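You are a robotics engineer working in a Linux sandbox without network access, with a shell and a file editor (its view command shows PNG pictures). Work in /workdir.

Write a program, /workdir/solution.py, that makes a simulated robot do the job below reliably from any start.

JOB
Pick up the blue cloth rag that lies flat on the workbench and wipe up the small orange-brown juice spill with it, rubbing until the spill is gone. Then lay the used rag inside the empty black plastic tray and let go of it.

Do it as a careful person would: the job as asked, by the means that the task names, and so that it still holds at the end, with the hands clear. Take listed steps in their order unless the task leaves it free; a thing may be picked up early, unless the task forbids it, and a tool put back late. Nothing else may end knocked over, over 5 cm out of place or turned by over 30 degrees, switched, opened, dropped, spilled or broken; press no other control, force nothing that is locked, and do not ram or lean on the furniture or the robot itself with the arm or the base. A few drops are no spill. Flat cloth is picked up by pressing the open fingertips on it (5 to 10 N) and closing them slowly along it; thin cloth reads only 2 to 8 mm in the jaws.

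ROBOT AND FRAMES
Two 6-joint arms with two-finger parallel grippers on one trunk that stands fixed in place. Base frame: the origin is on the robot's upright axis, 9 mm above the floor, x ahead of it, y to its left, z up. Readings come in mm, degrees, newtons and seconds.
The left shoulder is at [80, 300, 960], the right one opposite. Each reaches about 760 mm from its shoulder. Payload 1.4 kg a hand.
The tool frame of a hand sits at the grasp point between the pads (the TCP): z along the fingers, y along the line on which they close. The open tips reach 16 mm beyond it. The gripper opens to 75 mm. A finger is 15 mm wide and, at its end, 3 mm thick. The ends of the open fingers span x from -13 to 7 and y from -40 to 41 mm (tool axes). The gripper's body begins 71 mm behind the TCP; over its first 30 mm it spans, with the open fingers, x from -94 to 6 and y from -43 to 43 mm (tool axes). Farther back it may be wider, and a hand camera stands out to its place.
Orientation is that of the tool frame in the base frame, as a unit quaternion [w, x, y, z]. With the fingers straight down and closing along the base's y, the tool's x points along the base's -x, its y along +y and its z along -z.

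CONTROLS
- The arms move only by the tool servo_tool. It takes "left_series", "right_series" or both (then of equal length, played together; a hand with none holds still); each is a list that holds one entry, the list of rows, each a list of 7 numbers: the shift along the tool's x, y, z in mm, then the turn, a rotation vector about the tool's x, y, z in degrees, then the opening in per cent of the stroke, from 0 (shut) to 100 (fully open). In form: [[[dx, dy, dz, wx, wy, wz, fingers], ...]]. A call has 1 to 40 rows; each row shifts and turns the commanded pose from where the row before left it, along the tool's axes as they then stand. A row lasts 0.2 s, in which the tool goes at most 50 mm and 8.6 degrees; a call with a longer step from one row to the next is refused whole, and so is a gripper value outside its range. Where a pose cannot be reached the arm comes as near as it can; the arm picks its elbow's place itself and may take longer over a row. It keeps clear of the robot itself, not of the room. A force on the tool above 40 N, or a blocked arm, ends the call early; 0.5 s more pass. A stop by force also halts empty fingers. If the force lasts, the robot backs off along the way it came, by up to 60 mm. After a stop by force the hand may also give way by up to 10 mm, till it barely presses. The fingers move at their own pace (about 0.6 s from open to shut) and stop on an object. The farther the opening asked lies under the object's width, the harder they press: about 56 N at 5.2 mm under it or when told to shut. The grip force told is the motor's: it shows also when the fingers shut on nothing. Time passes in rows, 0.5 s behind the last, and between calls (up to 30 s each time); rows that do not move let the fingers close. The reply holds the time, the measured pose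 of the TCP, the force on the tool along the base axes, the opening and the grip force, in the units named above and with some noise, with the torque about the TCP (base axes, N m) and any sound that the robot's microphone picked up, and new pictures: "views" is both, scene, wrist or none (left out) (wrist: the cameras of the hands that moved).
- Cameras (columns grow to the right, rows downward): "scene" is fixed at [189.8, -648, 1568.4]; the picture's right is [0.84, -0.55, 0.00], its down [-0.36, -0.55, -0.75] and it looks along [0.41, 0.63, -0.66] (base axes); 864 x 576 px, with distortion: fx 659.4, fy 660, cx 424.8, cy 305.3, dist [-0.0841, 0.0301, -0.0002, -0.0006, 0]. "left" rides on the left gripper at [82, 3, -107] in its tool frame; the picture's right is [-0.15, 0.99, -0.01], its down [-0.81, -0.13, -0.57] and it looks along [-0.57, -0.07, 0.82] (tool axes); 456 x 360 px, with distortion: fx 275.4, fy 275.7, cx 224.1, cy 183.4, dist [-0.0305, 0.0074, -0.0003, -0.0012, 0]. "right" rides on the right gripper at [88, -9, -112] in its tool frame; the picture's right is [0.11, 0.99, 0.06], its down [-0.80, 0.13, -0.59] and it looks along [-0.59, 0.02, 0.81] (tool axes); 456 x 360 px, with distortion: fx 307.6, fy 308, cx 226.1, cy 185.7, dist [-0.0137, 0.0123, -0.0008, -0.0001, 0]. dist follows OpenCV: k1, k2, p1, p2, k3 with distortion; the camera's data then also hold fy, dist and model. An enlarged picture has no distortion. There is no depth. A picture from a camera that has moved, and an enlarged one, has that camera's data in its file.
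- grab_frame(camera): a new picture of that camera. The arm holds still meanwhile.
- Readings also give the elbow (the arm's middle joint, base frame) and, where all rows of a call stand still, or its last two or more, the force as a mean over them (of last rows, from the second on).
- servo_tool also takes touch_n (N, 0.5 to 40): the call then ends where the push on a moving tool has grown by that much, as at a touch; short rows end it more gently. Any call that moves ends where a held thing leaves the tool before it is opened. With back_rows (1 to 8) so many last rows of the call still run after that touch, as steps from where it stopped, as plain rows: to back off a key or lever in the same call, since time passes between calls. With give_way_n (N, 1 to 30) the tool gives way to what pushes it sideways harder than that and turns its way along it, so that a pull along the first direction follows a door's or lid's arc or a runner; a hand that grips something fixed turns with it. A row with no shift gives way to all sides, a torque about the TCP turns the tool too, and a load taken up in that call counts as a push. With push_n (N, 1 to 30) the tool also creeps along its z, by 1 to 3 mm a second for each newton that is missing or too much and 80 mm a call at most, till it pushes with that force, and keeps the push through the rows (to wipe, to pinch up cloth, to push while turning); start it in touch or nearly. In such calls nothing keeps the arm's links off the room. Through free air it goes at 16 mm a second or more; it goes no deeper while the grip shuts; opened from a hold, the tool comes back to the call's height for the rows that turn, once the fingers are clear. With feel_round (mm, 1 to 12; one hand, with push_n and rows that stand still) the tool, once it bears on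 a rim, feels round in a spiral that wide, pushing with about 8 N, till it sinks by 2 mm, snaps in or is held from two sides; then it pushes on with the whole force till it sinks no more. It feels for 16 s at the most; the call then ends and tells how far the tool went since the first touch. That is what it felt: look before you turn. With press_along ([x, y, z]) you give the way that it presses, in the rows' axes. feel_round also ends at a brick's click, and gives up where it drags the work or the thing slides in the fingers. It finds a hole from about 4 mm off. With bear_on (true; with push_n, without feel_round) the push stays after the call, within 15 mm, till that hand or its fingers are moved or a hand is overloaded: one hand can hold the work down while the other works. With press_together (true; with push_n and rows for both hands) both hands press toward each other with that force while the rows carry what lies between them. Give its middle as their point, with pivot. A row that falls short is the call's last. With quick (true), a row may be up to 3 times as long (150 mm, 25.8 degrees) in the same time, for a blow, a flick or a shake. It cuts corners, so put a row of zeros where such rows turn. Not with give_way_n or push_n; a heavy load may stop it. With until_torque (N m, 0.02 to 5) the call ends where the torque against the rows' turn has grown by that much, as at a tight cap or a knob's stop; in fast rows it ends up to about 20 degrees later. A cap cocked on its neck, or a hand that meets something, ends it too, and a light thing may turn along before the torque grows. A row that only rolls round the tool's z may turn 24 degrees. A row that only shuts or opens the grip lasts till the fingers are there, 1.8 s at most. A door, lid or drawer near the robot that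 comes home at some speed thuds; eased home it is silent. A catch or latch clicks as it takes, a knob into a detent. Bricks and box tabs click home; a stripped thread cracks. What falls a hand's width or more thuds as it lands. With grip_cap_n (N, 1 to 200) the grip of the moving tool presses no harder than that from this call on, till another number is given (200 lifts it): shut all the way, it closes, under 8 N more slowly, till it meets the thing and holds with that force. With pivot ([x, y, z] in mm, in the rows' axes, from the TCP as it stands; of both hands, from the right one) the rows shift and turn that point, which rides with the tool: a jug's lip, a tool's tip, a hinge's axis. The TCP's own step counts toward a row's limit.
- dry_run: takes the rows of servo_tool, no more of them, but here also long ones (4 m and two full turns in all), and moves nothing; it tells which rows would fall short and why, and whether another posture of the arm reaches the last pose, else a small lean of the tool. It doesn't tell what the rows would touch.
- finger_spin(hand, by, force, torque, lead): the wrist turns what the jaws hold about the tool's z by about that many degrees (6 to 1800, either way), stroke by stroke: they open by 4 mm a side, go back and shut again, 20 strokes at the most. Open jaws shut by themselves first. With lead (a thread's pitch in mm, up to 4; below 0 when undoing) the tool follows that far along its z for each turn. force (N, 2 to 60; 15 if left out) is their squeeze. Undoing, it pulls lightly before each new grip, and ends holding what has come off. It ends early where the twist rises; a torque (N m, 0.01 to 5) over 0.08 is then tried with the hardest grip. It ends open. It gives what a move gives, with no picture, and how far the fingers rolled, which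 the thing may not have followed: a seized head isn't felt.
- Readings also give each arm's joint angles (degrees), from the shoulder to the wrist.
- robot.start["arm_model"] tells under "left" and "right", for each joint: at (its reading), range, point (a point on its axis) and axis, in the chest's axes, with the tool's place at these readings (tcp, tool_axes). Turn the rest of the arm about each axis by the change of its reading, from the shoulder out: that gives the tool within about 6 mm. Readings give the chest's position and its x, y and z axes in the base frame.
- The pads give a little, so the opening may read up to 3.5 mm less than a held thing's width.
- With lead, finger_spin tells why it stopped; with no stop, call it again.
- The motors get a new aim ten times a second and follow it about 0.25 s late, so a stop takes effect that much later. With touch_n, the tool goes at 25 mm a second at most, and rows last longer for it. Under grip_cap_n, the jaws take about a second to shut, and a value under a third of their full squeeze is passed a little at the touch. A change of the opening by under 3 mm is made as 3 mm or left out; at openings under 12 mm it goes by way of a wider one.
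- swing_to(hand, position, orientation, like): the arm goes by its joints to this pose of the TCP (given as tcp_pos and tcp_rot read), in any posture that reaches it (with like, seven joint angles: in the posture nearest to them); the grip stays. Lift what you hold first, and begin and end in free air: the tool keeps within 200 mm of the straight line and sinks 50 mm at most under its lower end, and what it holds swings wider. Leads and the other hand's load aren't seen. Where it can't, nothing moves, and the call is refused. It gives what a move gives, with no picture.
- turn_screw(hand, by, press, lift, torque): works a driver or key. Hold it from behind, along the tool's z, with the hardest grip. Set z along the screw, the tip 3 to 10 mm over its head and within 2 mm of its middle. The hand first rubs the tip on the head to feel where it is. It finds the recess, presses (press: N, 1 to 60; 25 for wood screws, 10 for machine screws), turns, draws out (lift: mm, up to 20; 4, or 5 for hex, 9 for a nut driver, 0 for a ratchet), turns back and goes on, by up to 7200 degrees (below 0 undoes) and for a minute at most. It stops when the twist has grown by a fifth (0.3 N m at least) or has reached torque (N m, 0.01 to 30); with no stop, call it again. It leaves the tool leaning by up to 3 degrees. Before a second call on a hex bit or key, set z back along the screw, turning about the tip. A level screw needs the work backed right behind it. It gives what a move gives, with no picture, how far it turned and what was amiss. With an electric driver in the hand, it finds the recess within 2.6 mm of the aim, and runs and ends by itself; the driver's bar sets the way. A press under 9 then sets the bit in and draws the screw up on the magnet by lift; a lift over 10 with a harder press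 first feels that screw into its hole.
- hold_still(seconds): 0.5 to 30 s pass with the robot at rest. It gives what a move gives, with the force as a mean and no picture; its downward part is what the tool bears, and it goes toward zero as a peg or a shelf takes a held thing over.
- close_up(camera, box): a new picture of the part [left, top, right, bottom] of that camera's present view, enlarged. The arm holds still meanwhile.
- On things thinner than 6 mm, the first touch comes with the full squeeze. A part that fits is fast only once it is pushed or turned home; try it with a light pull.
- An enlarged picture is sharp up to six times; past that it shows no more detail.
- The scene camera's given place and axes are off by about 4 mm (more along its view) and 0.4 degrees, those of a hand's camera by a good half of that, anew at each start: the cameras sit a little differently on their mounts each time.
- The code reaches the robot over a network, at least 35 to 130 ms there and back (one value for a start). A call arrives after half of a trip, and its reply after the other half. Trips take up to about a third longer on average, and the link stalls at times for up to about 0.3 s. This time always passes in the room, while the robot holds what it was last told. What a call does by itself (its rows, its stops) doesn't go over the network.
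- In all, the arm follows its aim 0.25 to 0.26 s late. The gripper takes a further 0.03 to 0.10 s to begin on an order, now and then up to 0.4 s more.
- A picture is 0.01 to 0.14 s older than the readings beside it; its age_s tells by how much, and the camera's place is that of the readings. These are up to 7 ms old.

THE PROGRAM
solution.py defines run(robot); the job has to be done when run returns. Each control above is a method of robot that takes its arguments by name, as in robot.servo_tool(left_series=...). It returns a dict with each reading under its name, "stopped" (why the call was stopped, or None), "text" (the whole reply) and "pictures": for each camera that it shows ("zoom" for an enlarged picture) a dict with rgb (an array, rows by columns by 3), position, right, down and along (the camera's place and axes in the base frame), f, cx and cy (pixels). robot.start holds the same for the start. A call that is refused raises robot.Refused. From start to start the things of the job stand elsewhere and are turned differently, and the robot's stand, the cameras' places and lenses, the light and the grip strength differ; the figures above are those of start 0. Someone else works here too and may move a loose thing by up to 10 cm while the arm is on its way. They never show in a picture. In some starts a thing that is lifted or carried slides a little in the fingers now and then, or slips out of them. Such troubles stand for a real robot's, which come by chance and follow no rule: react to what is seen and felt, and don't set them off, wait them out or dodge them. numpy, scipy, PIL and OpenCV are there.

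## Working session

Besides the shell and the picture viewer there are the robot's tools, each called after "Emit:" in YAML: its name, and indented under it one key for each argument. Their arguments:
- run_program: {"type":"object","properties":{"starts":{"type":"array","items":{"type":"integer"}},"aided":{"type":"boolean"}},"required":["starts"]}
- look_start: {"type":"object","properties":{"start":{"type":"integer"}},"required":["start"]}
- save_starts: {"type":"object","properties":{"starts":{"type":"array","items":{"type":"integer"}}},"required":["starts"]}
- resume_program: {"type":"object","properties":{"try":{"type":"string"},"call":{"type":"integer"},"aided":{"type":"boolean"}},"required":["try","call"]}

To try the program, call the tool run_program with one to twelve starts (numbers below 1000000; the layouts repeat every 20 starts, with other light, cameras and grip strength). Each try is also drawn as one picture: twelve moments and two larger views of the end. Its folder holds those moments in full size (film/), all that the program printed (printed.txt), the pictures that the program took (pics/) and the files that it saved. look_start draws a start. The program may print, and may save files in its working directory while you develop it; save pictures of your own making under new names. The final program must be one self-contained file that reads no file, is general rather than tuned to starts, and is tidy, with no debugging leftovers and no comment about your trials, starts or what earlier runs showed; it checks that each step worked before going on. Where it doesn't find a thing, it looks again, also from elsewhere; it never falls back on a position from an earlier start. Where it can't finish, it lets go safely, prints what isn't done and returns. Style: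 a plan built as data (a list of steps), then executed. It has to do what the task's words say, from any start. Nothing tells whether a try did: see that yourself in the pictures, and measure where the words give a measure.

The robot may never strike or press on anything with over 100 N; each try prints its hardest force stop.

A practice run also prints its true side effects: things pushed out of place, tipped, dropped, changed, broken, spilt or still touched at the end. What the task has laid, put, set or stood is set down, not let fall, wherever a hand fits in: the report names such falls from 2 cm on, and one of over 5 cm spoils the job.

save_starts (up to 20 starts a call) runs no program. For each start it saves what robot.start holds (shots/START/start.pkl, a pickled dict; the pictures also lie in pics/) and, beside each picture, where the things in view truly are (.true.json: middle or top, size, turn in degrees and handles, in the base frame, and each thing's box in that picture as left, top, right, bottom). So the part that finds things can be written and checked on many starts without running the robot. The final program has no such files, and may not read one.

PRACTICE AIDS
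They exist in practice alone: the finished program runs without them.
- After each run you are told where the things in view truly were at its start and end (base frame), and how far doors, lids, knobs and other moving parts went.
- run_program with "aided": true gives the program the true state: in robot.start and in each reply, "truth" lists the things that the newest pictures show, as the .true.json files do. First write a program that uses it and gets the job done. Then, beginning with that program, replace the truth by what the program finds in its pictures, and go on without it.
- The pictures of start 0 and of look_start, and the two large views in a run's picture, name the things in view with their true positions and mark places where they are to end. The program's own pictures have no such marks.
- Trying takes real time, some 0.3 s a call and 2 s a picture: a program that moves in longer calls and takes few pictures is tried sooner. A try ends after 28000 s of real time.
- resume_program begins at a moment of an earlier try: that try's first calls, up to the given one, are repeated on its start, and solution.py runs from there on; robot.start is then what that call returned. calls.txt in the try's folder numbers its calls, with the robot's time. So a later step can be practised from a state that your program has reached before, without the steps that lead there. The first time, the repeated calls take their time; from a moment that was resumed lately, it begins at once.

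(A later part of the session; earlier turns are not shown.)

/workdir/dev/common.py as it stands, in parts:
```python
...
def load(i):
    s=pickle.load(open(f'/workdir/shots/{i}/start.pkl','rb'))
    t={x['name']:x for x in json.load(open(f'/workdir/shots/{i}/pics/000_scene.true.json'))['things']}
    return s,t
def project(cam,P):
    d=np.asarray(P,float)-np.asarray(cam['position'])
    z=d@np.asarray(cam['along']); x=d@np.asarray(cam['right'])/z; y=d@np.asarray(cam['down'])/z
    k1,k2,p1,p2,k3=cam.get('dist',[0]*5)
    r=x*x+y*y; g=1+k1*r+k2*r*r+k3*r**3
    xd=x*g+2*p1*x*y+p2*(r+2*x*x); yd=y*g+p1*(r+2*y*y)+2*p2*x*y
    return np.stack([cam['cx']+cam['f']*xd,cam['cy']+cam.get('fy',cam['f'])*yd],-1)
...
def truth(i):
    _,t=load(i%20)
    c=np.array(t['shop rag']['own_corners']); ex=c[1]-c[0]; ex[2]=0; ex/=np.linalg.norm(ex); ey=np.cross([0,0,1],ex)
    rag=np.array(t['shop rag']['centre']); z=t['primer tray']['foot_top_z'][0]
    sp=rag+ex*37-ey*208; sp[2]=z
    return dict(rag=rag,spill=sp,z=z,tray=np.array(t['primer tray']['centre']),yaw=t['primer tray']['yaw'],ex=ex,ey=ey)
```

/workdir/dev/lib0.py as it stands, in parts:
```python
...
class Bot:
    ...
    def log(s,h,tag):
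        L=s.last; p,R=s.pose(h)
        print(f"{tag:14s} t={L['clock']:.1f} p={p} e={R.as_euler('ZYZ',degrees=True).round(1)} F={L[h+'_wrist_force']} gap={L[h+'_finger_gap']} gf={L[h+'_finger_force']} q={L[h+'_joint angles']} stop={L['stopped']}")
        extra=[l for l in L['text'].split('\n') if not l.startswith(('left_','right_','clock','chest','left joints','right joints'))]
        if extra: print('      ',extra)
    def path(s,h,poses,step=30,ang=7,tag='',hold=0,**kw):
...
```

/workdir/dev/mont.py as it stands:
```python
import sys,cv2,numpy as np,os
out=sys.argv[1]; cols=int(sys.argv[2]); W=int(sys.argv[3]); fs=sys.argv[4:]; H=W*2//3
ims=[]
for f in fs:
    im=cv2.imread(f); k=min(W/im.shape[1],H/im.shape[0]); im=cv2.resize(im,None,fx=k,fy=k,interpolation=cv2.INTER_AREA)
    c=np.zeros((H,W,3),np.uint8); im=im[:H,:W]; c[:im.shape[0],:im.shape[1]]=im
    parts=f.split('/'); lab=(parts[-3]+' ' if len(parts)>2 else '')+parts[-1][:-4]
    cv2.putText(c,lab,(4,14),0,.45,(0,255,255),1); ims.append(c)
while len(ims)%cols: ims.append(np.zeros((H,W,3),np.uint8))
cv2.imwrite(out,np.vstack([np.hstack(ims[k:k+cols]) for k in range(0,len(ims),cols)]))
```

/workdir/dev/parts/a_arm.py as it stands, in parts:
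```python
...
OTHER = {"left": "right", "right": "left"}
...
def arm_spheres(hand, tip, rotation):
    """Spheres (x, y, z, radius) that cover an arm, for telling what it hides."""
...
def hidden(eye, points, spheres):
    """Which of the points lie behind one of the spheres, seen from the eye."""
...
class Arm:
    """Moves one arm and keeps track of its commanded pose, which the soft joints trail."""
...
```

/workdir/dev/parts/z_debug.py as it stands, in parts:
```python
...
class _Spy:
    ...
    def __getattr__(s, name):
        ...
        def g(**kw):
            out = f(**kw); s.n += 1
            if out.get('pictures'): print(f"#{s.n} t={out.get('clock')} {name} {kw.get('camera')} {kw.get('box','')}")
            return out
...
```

Emit:
resume_program:
  try: "008_start13"
  call: 27
  aided: true

```text
start 13: the program ran to its end; ended at 66 s after 20 calls; force stops 0; side effects: none; picture: runs/009_start13/film.png
truly, at the start (base frame, mm): shop rag middle [553.0, 259.0, 882.0], its own corners [[495.0, 150.0, 882.0], [632.0, 168.0, 882.0], [608.0, 363.0, 882.0], [471.0, 345.0, 884.0]], 100% lying open; primer tray middle [583.0, -229.0, 896.0], turned -144.0 degrees; glue gun switch middle [758.0, 185.0, 932.0], turned to -25.0 degrees (shut -25.0, open 25.0); glue gun plug middle [786.0, 334.0, 929.0], turned 5.0 degrees; hot glue gun middle [763.0, 121.0, 901.0], turned 5.0 degrees; glue gun cord middle [775.0, 166.0, 923.0]; glue gun trigger middle [792.0, 140.0, 901.0], slid to -0.0 (shut 0.0, open 12.0)
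truly, at the end (base frame, mm): shop rag middle [583.0, -229.0, 899.0], its own corners [[568.0, -177.0, 886.0], [542.0, -224.0, 891.0], [547.0, -237.0, 899.0], [639.0, -181.0, 886.0]], 36% lying open; primer tray middle [583.0, -229.0, 896.0], turned -144.0 degrees; glue gun switch middle [758.0, 185.0, 932.0], turned to -25.0 degrees (shut -25.0, open 25.0); glue gun cord middle [775.0, 166.0, 923.0]; hot glue gun middle [763.0, 121.0, 901.0], turned 5.0 degrees; glue gun plug middle [786.0, 334.0, 929.0], turned 5.0 degrees; glue gun trigger middle [792.0, 140.0, 901.0], slid to -0.0 (shut 0.0, open 12.0)
truly, parts that move: glue gun switch turns from -25 (shut) to 25 (open) degrees: -25 at the start, -25 to -25 on the way, -25 at the end; glue gun trigger slides from 0 (shut) to 12 (open) mm: -0 at the start, -0 to -0 on the way, -0 at the end
an=34 F=[-4.9, -4.3, 7.5] gap=74.9 gf=0.0 j4=41
#5 t=None close_up scene [290, 268, 618, 520]
#6 t=None grab_frame right 
[{'name': 'shop rag', 'centre': [591.0, -8.0, 889.0], 'corners': [[554.0, 49.0, 890.0], [538.0, -37.0, 882.0], [596.0, -84.0, 890.0], [666.0, 37.0, 892.0]], 'top_z': 912.0, 'own_corners': [[554.0, 49.0, 890.0], [543.0, 19.0, 881.0], [573.0, -53.0, 882.0], [656.0, 51.0, 883.0]], 'lies_open': 0.45}]
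#7 t=56.0 r set_fingers<<module><_run_code n=13 aim=[576.  -15.9 849. ] 28/0 off=[13.6 14.8 44. ] lean=35 F=[-5.7, -2.7, 5.8] gap=10.1 gf=52.5 j4=39
#8 t=None close_up scene [290, 268, 618, 520]
#9 t=None grab_frame right 
[{'name': 'shop rag', 'centre': [594.0, 0.0, 892.0], 'corners': [[654.0, 53.0, 882.0], [530.0, -23.0, 890.0], [543.0, -42.0, 893.0], [668.0, 40.0, 884.0]], 'top_z': 924.0, 'own_corners': [[566.0, 32.0, 889.0], [547.0, 22.0, 882.0], [564.0, -21.0, 887.0], [654.0, 53.0, 882.0]], 'lies_open': 0.31}]
#10 t=58.5 r travel<<module> n=9 aim=[ 565.5  -21.6 1069. ] 48/0 off=[ -1.1   1.7 -10.7] lean=46 F=[-3.7, -2.3, -4.1] gap=9.8 gf=51.6 j4=39
#11 t=None close_up scene [281, 216, 628, 484]
#12 t=None grab_frame right 
[{'name': 'shop rag', 'centre': [567.0, -19.0, 1045.0], 'corners': [[611.0, 30.0, 1019.0], [511.0, -44.0, 1034.0], [522.0, -64.0, 1043.0], [607.0, -29.0, 1041.0]], 'top_z': 1087.0, 'own_corners': [[552.0, 6.0, 1019.0], [546.0, -28.0, 990.0], [541.0, -41.0, 1041.0], [603.0, 31.0, 1001.0]], 'lies_open': 0.22}]
#13 t=60.4 r travel<<module> n=6 aim=[ 583. -229. 1049.] 36/0 off=[-0.9  3.   4. ] lean=37 F=[-2.5, 0.5, -1.2] gap=9.6 gf=50.2 j4=40
#14 t=None close_up scene [92, 248, 431, 509]
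#15 t=63.0 r <module><_run_code n=10 aim=[ 583. -229.  904.] 25/0 off=[-0.4  2.7  7.8] lean=26 F=[-5.3, 0.2, 0.0] gap=9.6 gf=49.9 j4=58
#16 t=None close_up scene [106, 284, 431, 534]
#17 t=64.0 r set_fingers<<module><_run_code n=1 aim=[ 583. -229.  904.] 25/0 off=[-1.   2.8  3.9] lean=25 F=[-8.8, -1.4, -1.9] gap=44.6 gf=0.0 j4=59
#18 t=66.2 r travel<<module> n=8 aim=[ 433. -309. 1009.] 25/0 off=[ 0.1  2.6 -1.3] lean=24 F=[5.4, 1.1, 3.9] gap=44.6 gf=0.1 j4=88
#19 t=None close_up scene [113, 304, 431, 548]
#20 t=None grab_frame right 
[{'name': 'shop rag', 'centre': [583.0, -229.0, 899.0], 'corners': [[639.0, -181.0, 886.0], [520.0, -221.0, 896.0], [548.0, -285.0, 893.0], [659.0, -207.0, 898.0]], 'top_z': 933.0, 'own_corners': [[568.0, -177.0, 886.0], [542.0, -224.0, 891.0], [547.0, -237.0, 899.0], [639.0, -181.0, 886.0]], 'lies_open': 0.36}]
```

```bash
cd /workdir; P=$(ls -d runs/* | tail -1)/pics; python3 dev/mont.py dev/m.png 4 430 $(ls $P/*.png | grep -v scene| tail -10)
```

```text
(no output)
```

View /workdir/dev/m.png

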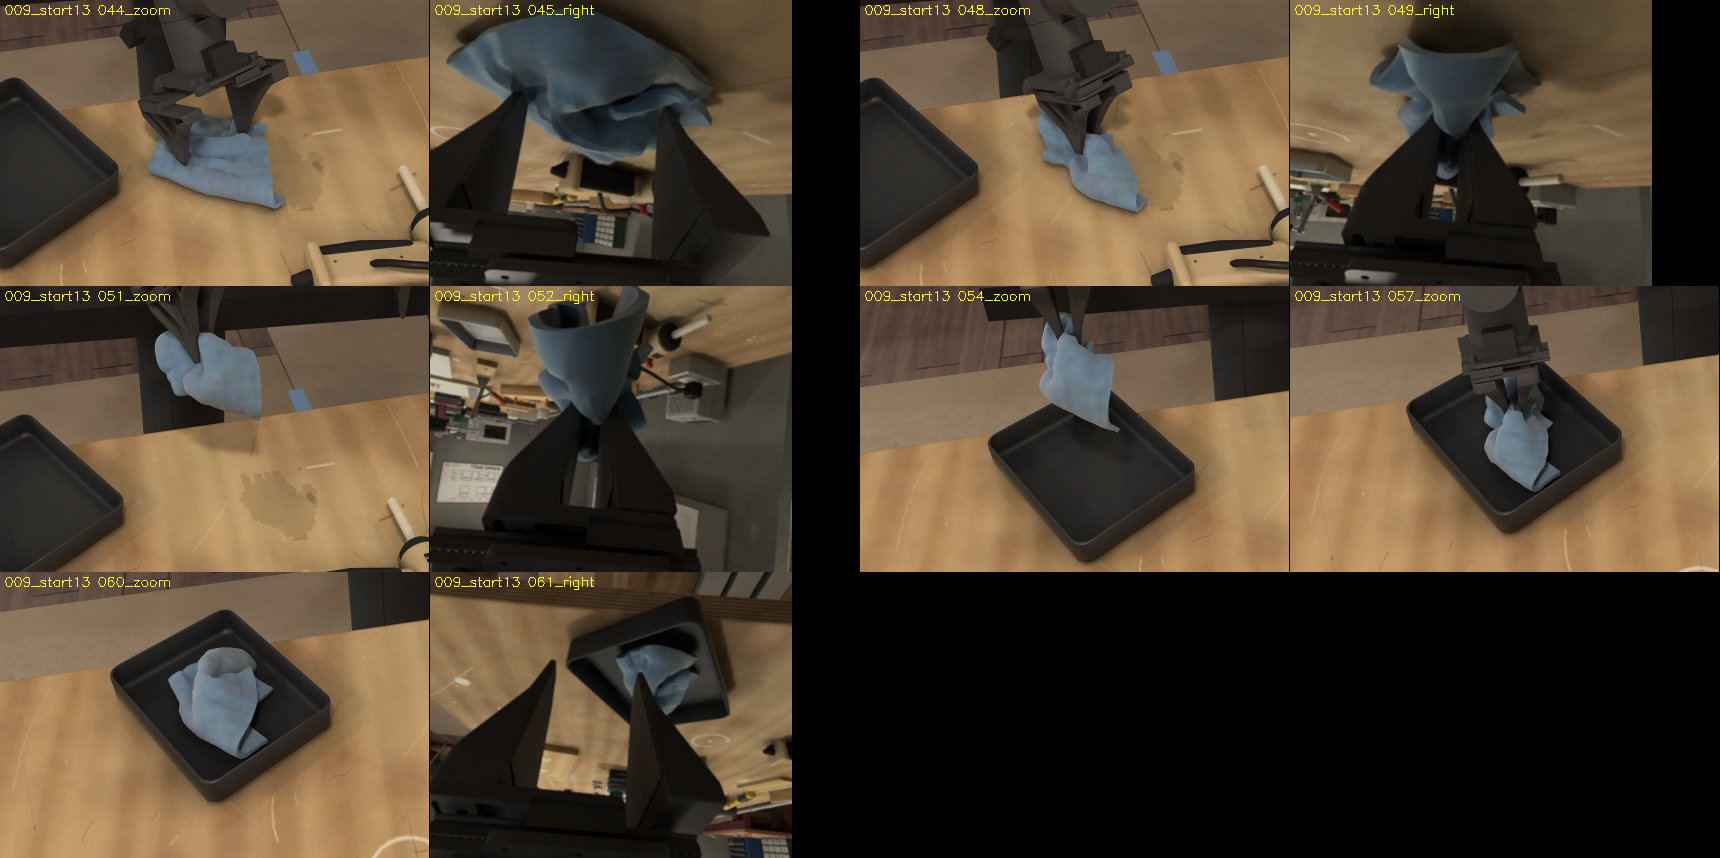

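```bash
cd /workdir && cat > dev/parts/b_vision.py <<'EOF'


# ---------------------------------------------------------------- seeing

CELL = 2.0
MAP = np.stack(np.meshgrid(np.arange(380, 940, CELL), np.arange(-600, 600, CELL), indexing="ij"), -1)
TRAY_HALF, TRAY_HEIGHT = np.array([100.0, 75.0]), 35.0
FLAT_RAG_AREA = 27000.0

Patch = namedtuple("Patch", "centre mask whole")   # whole: nothing hides its outline
Edge = namedtuple("Edge", "normal offset")         # the bench lies where normal . xy > offset


class Tray(namedtuple("Tray", "centre yaw whole")):
    @property
    def axes(self):
        cos, sin = np.cos(np.radians(self.yaw)), np.sin(np.radians(self.yaw))
        return np.array([[cos, sin], [-sin, cos]])

    def corners(self, margin=0.0):
        signs = np.array([[1, 1], [1, -1], [-1, -1], [-1, 1]])
        return self.centre + (signs * (TRAY_HALF + margin)) @ self.axes

    def outside(self, places):
        """How far places lie outside the rim; below zero inside it."""
        beyond = np.abs((places[..., :2] - self.centre) @ self.axes.T) - TRAY_HALF
        return np.linalg.norm(np.maximum(beyond, 0), axis=-1) + np.minimum(beyond.max(-1), 0)


def project(picture, points):
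    """The pixels at which a camera shows points; far outside the picture for those it cannot show."""
    offset = points - picture["position"]
    depth = np.maximum(offset @ picture["along"], 1.0)
    x, y = (np.clip(offset @ picture[axis] / depth, -1.5, 1.5) for axis in ("right", "down"))
    k1, k2, p1, p2, k3 = picture.get("dist", np.zeros(5))
    r2 = x * x + y * y
    gain = 1 + r2 * (k1 + r2 * (k2 + r2 * k3))
    column = picture["f"] * (x * gain + 2 * p1 * x * y + p2 * (r2 + 2 * x * x))
    row = picture.get("fy", picture["f"]) * (y * gain + p1 * (r2 + 2 * y * y) + 2 * p2 * x * y)
    pixels = np.stack([column + picture["cx"], row + picture["cy"]], -1)
    return np.where((r2 < 1.5 ** 2)[..., None], pixels, -1e4)


def disc(radius):
    size = 2 * int(round(radius / CELL)) + 1
    return cv2.getStructuringElement(cv2.MORPH_ELLIPSE, (size, size))


def grow(mask, radius):
    return cv2.dilate(mask.astype(np.uint8), disc(radius)) > 0


def shrink(mask, radius):
    return cv2.erode(mask.astype(np.uint8), disc(radius)) > 0


def area(mask):
    return np.count_nonzero(mask) * CELL ** 2


def depth_inside(mask):
    return ndimage.distance_transform_edt(mask) * CELL


def blobs(mask, least_area):
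    """The connected parts of a mask, largest first."""
    labels, _ = ndimage.label(mask)
    sizes = np.bincount(labels.ravel())[1:] * CELL ** 2
    return [labels == index + 1 for index in np.argsort(-sizes) if sizes[index] >= least_area]


def hull_mask(places):
    cells = (places - MAP[0, 0])[:, ::-1] / CELL
    mask = np.zeros(MAP.shape[:2], np.uint8)
    cv2.fillConvexPoly(mask, cv2.convexHull(np.round(cells * 16).astype(np.int32)), 1, shift=4)
    return mask > 0


def local_mean(values, mask, width):
    """A smooth mean of the values under the mask, tending to zero far from it."""
    weight = mask.astype(np.float32)[..., None]
    total = cv2.GaussianBlur(values * weight, (0, 0), width / CELL)
    return total / (cv2.GaussianBlur(weight, (0, 0), width / CELL)[..., None] + 1e-3)


class View:
    """A picture laid out as a map of the bench top, its colours as logarithms relative to the wood."""

    def __init__(self, picture, height, spheres):
        self.eye, self.height = np.array(picture["position"], float), height
        points = np.dstack([MAP, np.full(MAP.shape[:2], height)])
        pixels = project(picture, points).astype(np.float32)
        size = np.array(picture["rgb"].shape[1::-1])
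        framed = ((pixels > 1) & (pixels < size - 2)).all(-1)
        self.seen = framed & ~hidden(self.eye, points[::2, ::2], spheres).repeat(2, 0).repeat(2, 1)

        pixels_per_cell = picture["f"] * CELL / (1.4 * abs(self.eye[2] - height))
        rgb = cv2.GaussianBlur(picture["rgb"].astype(np.float32), (0, 0), np.clip(pixels_per_cell / 2, 0.8, 4))
        colour = np.log(cv2.remap(rgb, pixels[..., 0], pixels[..., 1], cv2.INTER_LINEAR) + 4)
        self.tone = colour - self.wood_colour(colour[self.seen])
        self.light, self.coolness = self.tone[..., 1], self.tone[..., 2] - self.tone[..., 0]

        dark = shrink(framed & (self.light < -0.55) & (self.coolness > 0.28), 3)
        grey = np.clip(np.median(self.coolness[dark]), 0.33, 0.58) if area(dark) > 2000 else 0.45
        self.blue = self.seen & (self.coolness > grey + 0.13) & (self.light > -1.0)
        self.black = self.seen & ~self.blue & (self.coolness > 0.55 * grey) & (self.light < -0.25)
        self.wood = self.seen & (np.abs(self.coolness) < 0.2) & (np.abs(self.light) < 0.5)

    @staticmethod
    def wood_colour(samples):
        """The typical colour of the brightest and warmest part of the map."""
        if len(samples) == 0:
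            return np.zeros(3, np.float32)
        woodiness = samples[:, 0] - samples[:, 2] + 0.4 * samples[:, 1]
        return np.median(samples[woodiness >= np.percentile(woodiness, 60)], axis=0)

    def appears(self, places, lift):
        """Where places that are this far over the bench show on the map."""
        drop = self.eye[2] - self.height
        return self.eye[:2] + (places - self.eye[:2]) * drop / (drop - lift)

    def lies(self, places, lift):
        """Where things that show at these places truly are if they are this far over the bench."""
        drop = self.eye[2] - self.height
        return self.eye[:2] + (places - self.eye[:2]) * (drop - lift) / drop

    def shows_whole(self, mask):
        return self.seen[grow(mask, 8) & ~mask].mean() > 0.9

    def outline(self, tray, low, high, margin=0.0):
        """What the tray covers on the map between two heights."""
        return hull_mask(np.vstack([self.appears(tray.corners(margin), lift) for lift in (low, high)]))


def find_rag(view):
    """The largest broad blue patch; narrow blue things such as tape do not count."""
    blue = shrink(grow(grow(shrink(view.blue, 2), 2), 6), 6)
    for core in blobs(grow(shrink(blue, 16), 16), 2000):
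        mask = ndimage.binary_fill_holes(blobs(blue & grow(core, 30), 0)[0])
        thickness = np.clip(30 * (1 - area(mask) / FLAT_RAG_AREA), 2, 20)
        return Patch(view.lies(MAP[mask].mean(0), thickness), mask, view.shows_whole(mask))
    return None


def staining(view, plain):
    """How much darker than the plain wood around it each place is, and how much more orange."""
    red, green, blue = np.moveaxis(view.tone - local_mean(view.tone, plain, 30), -1, 0)
    return -(green + blue) / 2, red - (green + blue) / 2


def find_spill(view):
    """A compact patch, darker and more orange than the bare wood that surrounds it."""
    darker, _ = staining(view, view.wood)
    darker, orange = staining(view, view.wood & (darker < 0.1))
    stained = view.seen & (darker > 0.14) & (orange > 0.05) & (darker + orange > 0.24)
    best, best_score = None, 0.0
    for mask in blobs(grow(shrink(ndimage.binary_fill_holes(stained), 8), 8), 600):
        ring = grow(mask, 20) & ~grow(mask, 8) & view.seen
        compact = area(mask) / area(hull_mask(MAP[mask])) > 0.8 and area(mask) < 9 * depth_inside(mask).max() ** 2
        if area(mask) > 9000 or not compact or not ring.any():
            continue
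        bare = (view.wood & (darker < 0.6 * np.median(darker[mask])))[ring].mean()
        score = (bare - 0.75) * np.median(orange[mask]) * np.sqrt(area(mask))
        if score > best_score:
            best, best_score = Patch(MAP[mask].mean(0), mask, view.shows_whole(mask)), score
    return best


def tray_evidence(view):
    """For each place, 1 where it looks like the tray, -1 where not, and 0 where there is no telling."""
    return np.where(view.black, 1.0, -1.0) * (view.seen & ~grow(shrink(view.blue, 4), 12))


def tray_fit(view, evidence, tray):
    """The area that speaks for a tray at that place: black within its outline and none around it."""
    inside = view.outline(tray, 0, TRAY_HEIGHT, -2)
    around = view.outline(tray, 0, TRAY_HEIGHT, 14) & ~inside
    return (evidence[inside].sum() - np.maximum(evidence[around], 0).sum()) * CELL ** 2


def find_tray(view):
    """The black box shape, standing on the wood, that fits the picture best."""
    evidence = tray_evidence(view)
    bench = grow(shrink(view.wood & (view.light > -0.25), 10), 10)
    if not bench.any():
        return None
    likely = cv2.blur(evidence * hull_mask(MAP[blobs(bench, 0)[0]]), (60, 60))
    seed = MAP[np.unravel_index(likely.argmax(), likely.shape)]

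    def misfit(values):
        return -tray_fit(view, evidence, Tray(values[:2], values[2], True))

    spread = np.vstack([np.zeros(3), np.diag([25.0, 25.0, 20.0])])
    best = min((optimize.minimize(misfit, [*seed, yaw], method="Nelder-Mead",
                                  options={"initial_simplex": [*seed, yaw] + spread, "xatol": 0.7, "fatol": 40})
                for yaw in (0, 45, 90, 135)), key=lambda result: result.fun)
    tray = Tray(best.x[:2], best.x[2], True)
    inside = view.outline(tray, 0, TRAY_HEIGHT, -2)
    around = view.outline(tray, 0, TRAY_HEIGHT, 30) & ~grow(inside, 10) & view.seen
    if -best.fun < max(6000, 0.65 * area(inside & (evidence != 0))) or area(around & view.wood) < 0.35 * area(around):
        return None
    return tray._replace(whole=view.seen[inside].mean() > 0.8)


def find_edge(view, on_bench):
    """The bench's near edge: the first straight step in colour on the robot's side of places on the bench."""
    span = np.arange(on_bench[:, 1].min() - 100, on_bench[:, 1].max() + 60, 6.0)
    columns = np.clip((span - MAP[0, 0, 1]) / CELL, 0, MAP.shape[1] - 1).astype(int)
    woodiness = view.light - view.coolness
    usable = np.roll(view.wood, -3, 0) & np.roll(view.seen, 3, 0)
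    step = np.clip(np.roll(woodiness, -3, 0) - np.roll(woodiness, 3, 0), -0.25, 0.25) * usable
    step *= np.roll(woodiness, -3, 0) > -0.3
    best, best_score = None, 0.04
    for angle in np.radians(np.arange(-25, 25.1, 0.5)):
        normal = np.array([np.cos(angle), np.sin(angle)])
        offsets = np.arange(MAP[0, 0, 0], (on_bench @ normal).min() - 20, CELL)
        rows = ((offsets[:, None] - span * normal[1]) / normal[0] - MAP[0, 0, 0]) / CELL
        scores = (step[np.clip(rows, 0, len(MAP) - 1).round().astype(int), columns] * (rows > 3)).mean(1)
        if scores.size and scores.max() > best_score:
            best, best_score = Edge(normal, offsets[scores.argmax()]), scores.max()
    return best
EOF
cat > dev/tv.py <<'EOF'
import sys,time; sys.path.insert(0,'dev')
from common import load,truth
exec(open('dev/parts/a_arm.py').read()+open('dev/parts/b_vision.py').read())
np.set_printoptions(precision=0,suppress=True,linewidth=200)
class R: pass
def draw(v,rag,sp,tr,e,label):
    im=np.clip(np.exp(v.tone)*[170,140,100],0,255).astype(np.uint8)[:,:,::-1].copy()
    im[~v.seen]=im[~v.seen]//2+np.array([0,0,60],np.uint8)
    for m,c in ((rag and rag.mask,(255,255,0)),(sp and sp.mask,(0,0,255)),(tr and v.outline(tr,35,35),(0,255,0)),(e and (MAP@e.normal>e.offset),(255,0,255))):
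        if m is not None: cv2.drawContours(im,cv2.findContours(m.astype(np.uint8),cv2.RETR_EXTERNAL,cv2.CHAIN_APPROX_NONE)[0],-1,c,1)
    im=im[::-1,::-1].copy(); cv2.putText(im,label,(5,25),0,.8,(0,255,255),2); return im
if __name__=='__main__':
  ims={}
  for i in range(int(sys.argv[1]),int(sys.argv[2])):
    s,_=load(i); T=truth(i); r=R(); r.start=s
    arms=[Arm(r,h) for h in OTHER]
    t0=time.time()
    v=View(s['pictures']['scene'],T['z'],np.vstack([arm_spheres(a.hand,a.tip,a.rotation) for a in arms]))
    rag,sp,tr=find_rag(v),find_spill(v),find_tray(v)
    e=find_edge(v,np.array([x.centre for x in (rag,sp,tr) if x]))
    dt=time.time()-t0
    print(i,'rag',rag and (rag.centre-T['rag'][:2],int(area(rag.mask)),int(rag.whole)),'sp',sp and (sp.centre-T['spill'][:2],int(area(sp.mask)),int(sp.whole)),'tray',tr and (tr.centre-T['tray'][:2],int((tr.yaw-T['yaw']+90)%180-90),int(tr.whole)),'edge',e and (int(T['rag'][:2]@e.normal-e.offset),int(np.degrees(np.arcsin(e.normal@T['ey'][:2])))),'%.1fs'%dt)
    ims[i]=draw(v,rag,sp,tr,e,str(i))
  sel=[int(x) for x in sys.argv[3:]]
  if sel: cv2.imwrite('dev/m.png',np.vstack([np.hstack([ims[j] for j in sel[k:k+3]]) for k in range(0,len(sel),3)]))
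EOF
python3 dev/tv.py 0 80 0 6 7 17 26 39 52 54 56 36 69 49 | sed 's/array//g'
```

```text
0 rag (([-5., -5.]), 27772, 1) sp None tray (([-12.,   1.]), 0, 1) edge (109, -1) 0.2s
1 rag (([6., 3.]), 28056, 1) sp (([8., 1.]), 3432, 1) tray (([ 4., -0.]), 0, 1) edge (97, -2) 0.1s
2 rag (([3., 0.]), 27792, 1) sp (([242., 118.]), 712, 1) tray (([4., 0.]), 0, 1) edge (95, -2) 0.1s
3 rag (([3., 2.]), 28184, 1) sp (([ 7., -2.]), 3616, 1) tray (([2., 0.]), 0, 1) edge (98, -2) 0.1s
4 rag (([ -5., -18.]), 28552, 1) sp (([  0., -14.]), 3688, 1) tray None edge (106, -1) 0.1s
5 rag (([-1.,  7.]), 28776, 1) sp (([5., 5.]), 3764, 1) tray (([-8., -2.]), 0, 1) edge (95, -3) 0.1s
6 rag (([ 3., 50.]), 12860, 0) sp (([ 4., -9.]), 2732, 0) tray None edge (98, -3) 0.2s
7 rag (([2., 9.]), 28308, 1) sp (([6., 6.]), 3300, 0) tray (([-3.,  8.]), 1, 0) edge (96, -3) 0.1s
8 rag (([  1., -45.]), 15964, 0) sp (([-4., -6.]), 3476, 1) tray (([-4., -8.]), 1, 1) edge (108, -2) 0.1s
9 rag (([-5., -0.]), 28300, 1) sp (([-0., -2.]), 3744, 1) tray (([-7., -7.]), 0, 1) edge (101, -3) 0.1s
10 rag (([-1., -1.]), 27652, 1) sp (([ 3., -4.]), 3840, 1) tray (([-3., -4.]), 0, 1) edge (100, -2) 0.1s
11 rag (([-14.,  16.]), 29644, 1) sp (([-3., 11.]), 3924, 1) tray (([-8.,  7.]), 0, 1) edge (105, -2) 0.1s
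12 rag (([-1., 25.]), 25668, 0) sp (([-1.,  9.]), 3548, 1) tray (([-3., 12.]), 3, 1) edge None 0.1s
13 rag (([-13.,   5.]), 28516, 1) sp (([-4.,  2.]), 3644, 1) tray (([-15.,  -5.]), 0, 1) edge (105, -2) 0.1s
14 rag (([-3., 16.]), 28832, 1) sp (([ 4., 10.]), 3432, 1) tray (([-42.,   8.]), 88, 1) edge (100, -2) 0.1s
15 rag (([-6., -1.]), 28172, 1) sp (([250., 113.]), 832, 1) tray (([-5., -1.]), 0, 1) edge (102, -2) 0.1s
16 rag (([-5.,  4.]), 28320, 1) sp (([-0.,  2.]), 3780, 1) tray (([-7.,  4.]), 2, 1) edge (107, -2) 0.1s
17 rag (([2., 6.]), 28488, 1) sp (([5., 1.]), 3400, 1) tray (([ 2., -1.]), 0, 0) edge (97, -3) 0.1s
18 rag (([-3., -2.]), 26512, 0) sp (([7., 6.]), 3248, 1) tray (([-1.,  5.]), -1, 1) edge (92, -2) 0.1s
19 rag (([-7., 14.]), 28372, 1) sp (([-2.,  8.]), 3592, 1) tray (([-7.,  9.]), 1, 1) edge (103, -2) 0.1s
20 rag (([ 1., -5.]), 27528, 1) sp (([ 2., -6.]), 3440, 1) tray (([-2., -4.]), 0, 1) edge (101, -2) 0.1s
21 rag (([-3., -8.]), 26492, 1) sp (([-3., -5.]), 2984, 1) tray (([-7., -4.]), 0, 1) edge (109, -2) 0.2s
22 rag (([-7.,  5.]), 28116, 1) sp (([-7.,  1.]), 3636, 1) tray (([-15.,   1.]), 0, 1) edge (111, -2) 0.1s
23 rag (([ 13., -15.]), 25040, 1) sp (([ 8., -6.]), 3772, 1) tray (([ 4., -7.]), 0, 1) edge (94, -2) 0.1s
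24 rag (([-5.,  3.]), 28432, 1) sp (([-3.,  1.]), 3804, 1) tray (([-6.,  2.]), 1, 1) edge (110, -2) 0.1s
25 rag (([4., 7.]), 28064, 1) sp (([265., 120.]), 888, 1) tray (([2., 4.]), 0, 1) edge (98, -2) 0.1s
26 rag (([ 4., 52.]), 12412, 0) sp (([202., 145.]), 748, 1) tray None edge None 0.1s
27 rag (([-7.,  1.]), 28436, 1) sp (([2., 2.]), 3748, 1) tray (([ -8., -11.]), -3, 1) edge (99, -2) 0.1s
28 rag (([-5.,  4.]), 28684, 1) sp (([-2., -4.]), 3520, 1) tray (([-2., -4.]), -1, 1) edge (104, -1) 0.1s
29 rag (([-2.,  4.]), 28740, 1) sp (([3., 1.]), 3764, 1) tray (([-6., -5.]), -1, 1) edge (103, -2) 0.1s
30 rag (([-6.,  0.]), 28020, 1) sp (([ 2., -1.]), 3580, 1) tray (([-9., -3.]), -1, 1) edge (104, -2) 0.1s
31 rag (([  3., -12.]), 27124, 1) sp (([  5., -12.]), 3120, 1) tray (([-1., -8.]), -1, 1) edge (93, -2) 0.1s
32 rag (([-5.,  3.]), 27740, 1) sp (([-4.,  0.]), 3724, 1) tray (([-10.,  -3.]), 0, 1) edge (109, -2) 0.1s
33 rag (([10., -2.]), 27528, 1) sp (([16., -1.]), 3396, 1) tray (([ 6., -4.]), 0, 1) edge (83, -2) 0.1s
34 rag (([0., 7.]), 27824, 1) sp (([5., 4.]), 3516, 1) tray (([-1.,  5.]), 0, 1) edge (100, -2) 0.1s
35 rag (([-7., 10.]), 28208, 1) sp (([-2.,  3.]), 3864, 1) tray (([-3.,  2.]), 0, 1) edge (103, -2) 0.1s
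36 rag (([-4., -1.]), 27092, 0) sp (([3., 9.]), 3704, 1) tray (([-3.,  3.]), -2, 1) edge (102, -1) 0.1s
37 rag (([5., 8.]), 28360, 1) sp (([10.,  4.]), 3744, 1) tray (([-6.,  7.]), 0, 1) edge (93, -2) 0.1s
38 rag (([-8., -9.]), 28428, 1) sp (([-3., -6.]), 3356, 1) tray (([-15., -19.]), 1, 1) edge (100, -3) 0.1s
39 rag (([ 7., 23.]), 18676, 0) sp None tray (([-10.,   2.]), 0, 1) edge None 0.1s
40 rag (([ -6., -16.]), 26148, 0) sp (([-4., -5.]), 3820, 1) tray (([ -9., -11.]), 0, 1) edge (99, -3) 0.1s
41 rag (([-12.,  -2.]), 28220, 1) sp (([-6., -3.]), 3448, 1) tray (([-13.,  -4.]), 1, 1) edge (106, -3) 0.1s
42 rag (([ 11., -19.]), 22724, 0) sp (([ 1., -6.]), 3648, 1) tray (([ -1., -12.]), 0, 1) edge (99, -2) 0.1s
43 rag (([-9., -2.]), 28592, 1) sp (([-1., -2.]), 3680, 1) tray (([-12.,  -7.]), 0, 1) edge (104, -2) 0.1s
44 rag (([-1., -0.]), 27848, 1) sp (([ 1., -1.]), 3436, 1) tray (([-1., -1.]), 0, 1) edge (99, -3) 0.1s
45 rag (([-7.,  2.]), 28664, 1) sp (([-1., -1.]), 3848, 1) tray (([-14.,  -4.]), 0, 1) edge (104, -2) 0.1s
46 rag (([1., 3.]), 28080, 1) sp (([4., 1.]), 3772, 1) tray (([ 3., -1.]), -1, 1) edge (94, -3) 0.1s
47 rag (([-4., 13.]), 28276, 1) sp (([1., 9.]), 3560, 1) tray (([-6.,  8.]), 0, 1) edge (99, -2) 0.1s
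48 rag (([3., 0.]), 28216, 1) sp (([8., 1.]), 3792, 1) tray (([ 4., -4.]), 2, 1) edge (90, -2) 0.1s
49 rag (([  8., -20.]), 22396, 0) sp (([-0., -3.]), 3460, 1) tray (([ -9., -10.]), -2, 0) edge (103, -2) 0.2s
50 rag (([4., 4.]), 27080, 1) sp (([12.,  3.]), 3384, 1) tray (([6., 5.]), -1, 1) edge (90, -2) 0.1s
51 rag (([10., 15.]), 28956, 1) sp (([13.,  7.]), 3880, 1) tray (([13.,  6.]), -1, 1) edge (87, -2) 0.1s
52 rag (([14., 34.]), 29984, 1) sp (([33., 30.]), 1860, 0) tray (([12., 17.]), 0, 1) edge (85, -2) 0.1s
53 rag (([-7., -7.]), 27356, 1) sp (([-2., -6.]), 3544, 1) tray (([-17., -13.]), 0, 1) edge (103, -2) 0.1s
54 rag (([-5., -2.]), 27796, 1) sp (([-4., -1.]), 3684, 1) tray (([-4.,  1.]), 0, 0) edge (104, -2) 0.1s
55 rag (([-4., -2.]), 26900, 0) sp (([0., 7.]), 3504, 1) tray (([-1.,  5.]), 3, 1) edge (104, -2) 0.1s
56 rag (([-5., -1.]), 28076, 1) sp (([-4., -2.]), 3472, 1) tray (([-10.,  -4.]), 0, 0) edge (103, -3) 0.2s
57 rag (([-6.,  6.]), 28736, 1) sp (([3., 1.]), 3732, 1) tray (([-3., -0.]), 0, 1) edge (98, -2) 0.1s
58 rag (([-1., -3.]), 28148, 1) sp (([7., 0.]), 3552, 1) tray (([-1., -5.]), 0, 1) edge (101, -1) 0.1s
59 rag (([-10.,   9.]), 28716, 1) sp (([-5.,  6.]), 3588, 1) tray (([-27.,  -2.]), 0, 1) edge (109, -3) 0.1s
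60 rag (([-3.,  8.]), 28072, 1) sp (([-3.,  4.]), 3740, 1) tray (([-9.,  7.]), 0, 1) edge (107, -2) 0.1s
61 rag (([ 2., -3.]), 28048, 1) sp (([ 9., -4.]), 3668, 1) tray (([ 3., -5.]), 1, 1) edge (88, -3) 0.1s
62 rag (([ -2., -14.]), 28408, 1) sp (([  0., -10.]), 3900, 1) tray (([ -6., -10.]), -1, 1) edge (97, -2) 0.1s
63 rag (([ 4., 12.]), 28308, 1) sp (([7., 7.]), 3732, 1) tray (([3., 7.]), 0, 1) edge (98, -2) 0.1s
64 rag (([ 4., -6.]), 27204, 1) sp (([10., -5.]), 3740, 1) tray (([ 1., -8.]), -1, 1) edge (89, -3) 0.1s
65 rag (([-2.,  3.]), 27540, 1) sp (([4., 4.]), 3528, 1) tray (([-5.,  6.]), 1, 1) edge (96, -2) 0.1s
66 rag (([0., 7.]), 28564, 1) sp (([9., 6.]), 3548, 1) tray (([2., 2.]), -1, 1) edge (94, -2) 0.1s
67 rag (([-5.,  4.]), 27932, 1) sp (([-4.,  2.]), 3724, 1) tray (([-7.,  8.]), 0, 0) edge (105, -2) 0.1s
68 rag (([-7.,  6.]), 28932, 1) sp (([3., 4.]), 3288, 1) tray (([-0., -1.]), 0, 1) edge (102, -2) 0.1s
69 rag (([13., 17.]), 28672, 1) sp (([19., 16.]), 2904, 0) tray (([ 7., 10.]), 0, 0) edge (92, 0) 0.2s
70 rag (([9., 3.]), 26072, 0) sp (([6., 4.]), 3980, 1) tray (([-1.,  0.]), 0, 0) edge (96, -3) 0.2s
71 rag (([-9., 10.]), 28564, 1) sp (([-2.,  5.]), 3580, 1) tray (([-4.,  3.]), 0, 1) edge (109, -2) 0.1s
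72 rag (([ 7., 13.]), 28252, 1) sp (([5., 9.]), 3964, 1) tray (([0., 4.]), 0, 0) edge (94, -3) 0.2s
73 rag (([-7.,  1.]), 28072, 1) sp (([ 1., -1.]), 3592, 1) tray (([-12.,  -2.]), 0, 1) edge (97, -2) 0.1s
74 rag (([-2., -4.]), 28088, 1) sp (([ 4., -5.]), 3636, 1) tray (([-5., -8.]), -1, 1) edge (100, -2) 0.1s
75 rag (([-7., -8.]), 27556, 1) sp (([-2., -7.]), 3660, 1) tray (([-7., -7.]), 1, 1) edge (105, -2) 0.1s
76 rag (([-3., -2.]), 28228, 1) sp (([ 2., -2.]), 3480, 1) tray (([-5., -4.]), 0, 1) edge (102, -1) 0.1s
77 rag (([3., 7.]), 27912, 1) sp (([7., 5.]), 3732, 1) tray (([0., 6.]), 0, 1) edge (93, -2) 0.1s
78 rag (([-1., -9.]), 27364, 0) sp (([ 7., -5.]), 3584, 1) tray (([-47.,  -6.]), 11, 1) edge (96, -2) 0.1s
79 rag (([-2.,  1.]), 27720, 1) sp (([-1., -0.]), 3676, 1) tray (([-4.,  0.]), 0, 1) edge (105, -2) 0.1s
```

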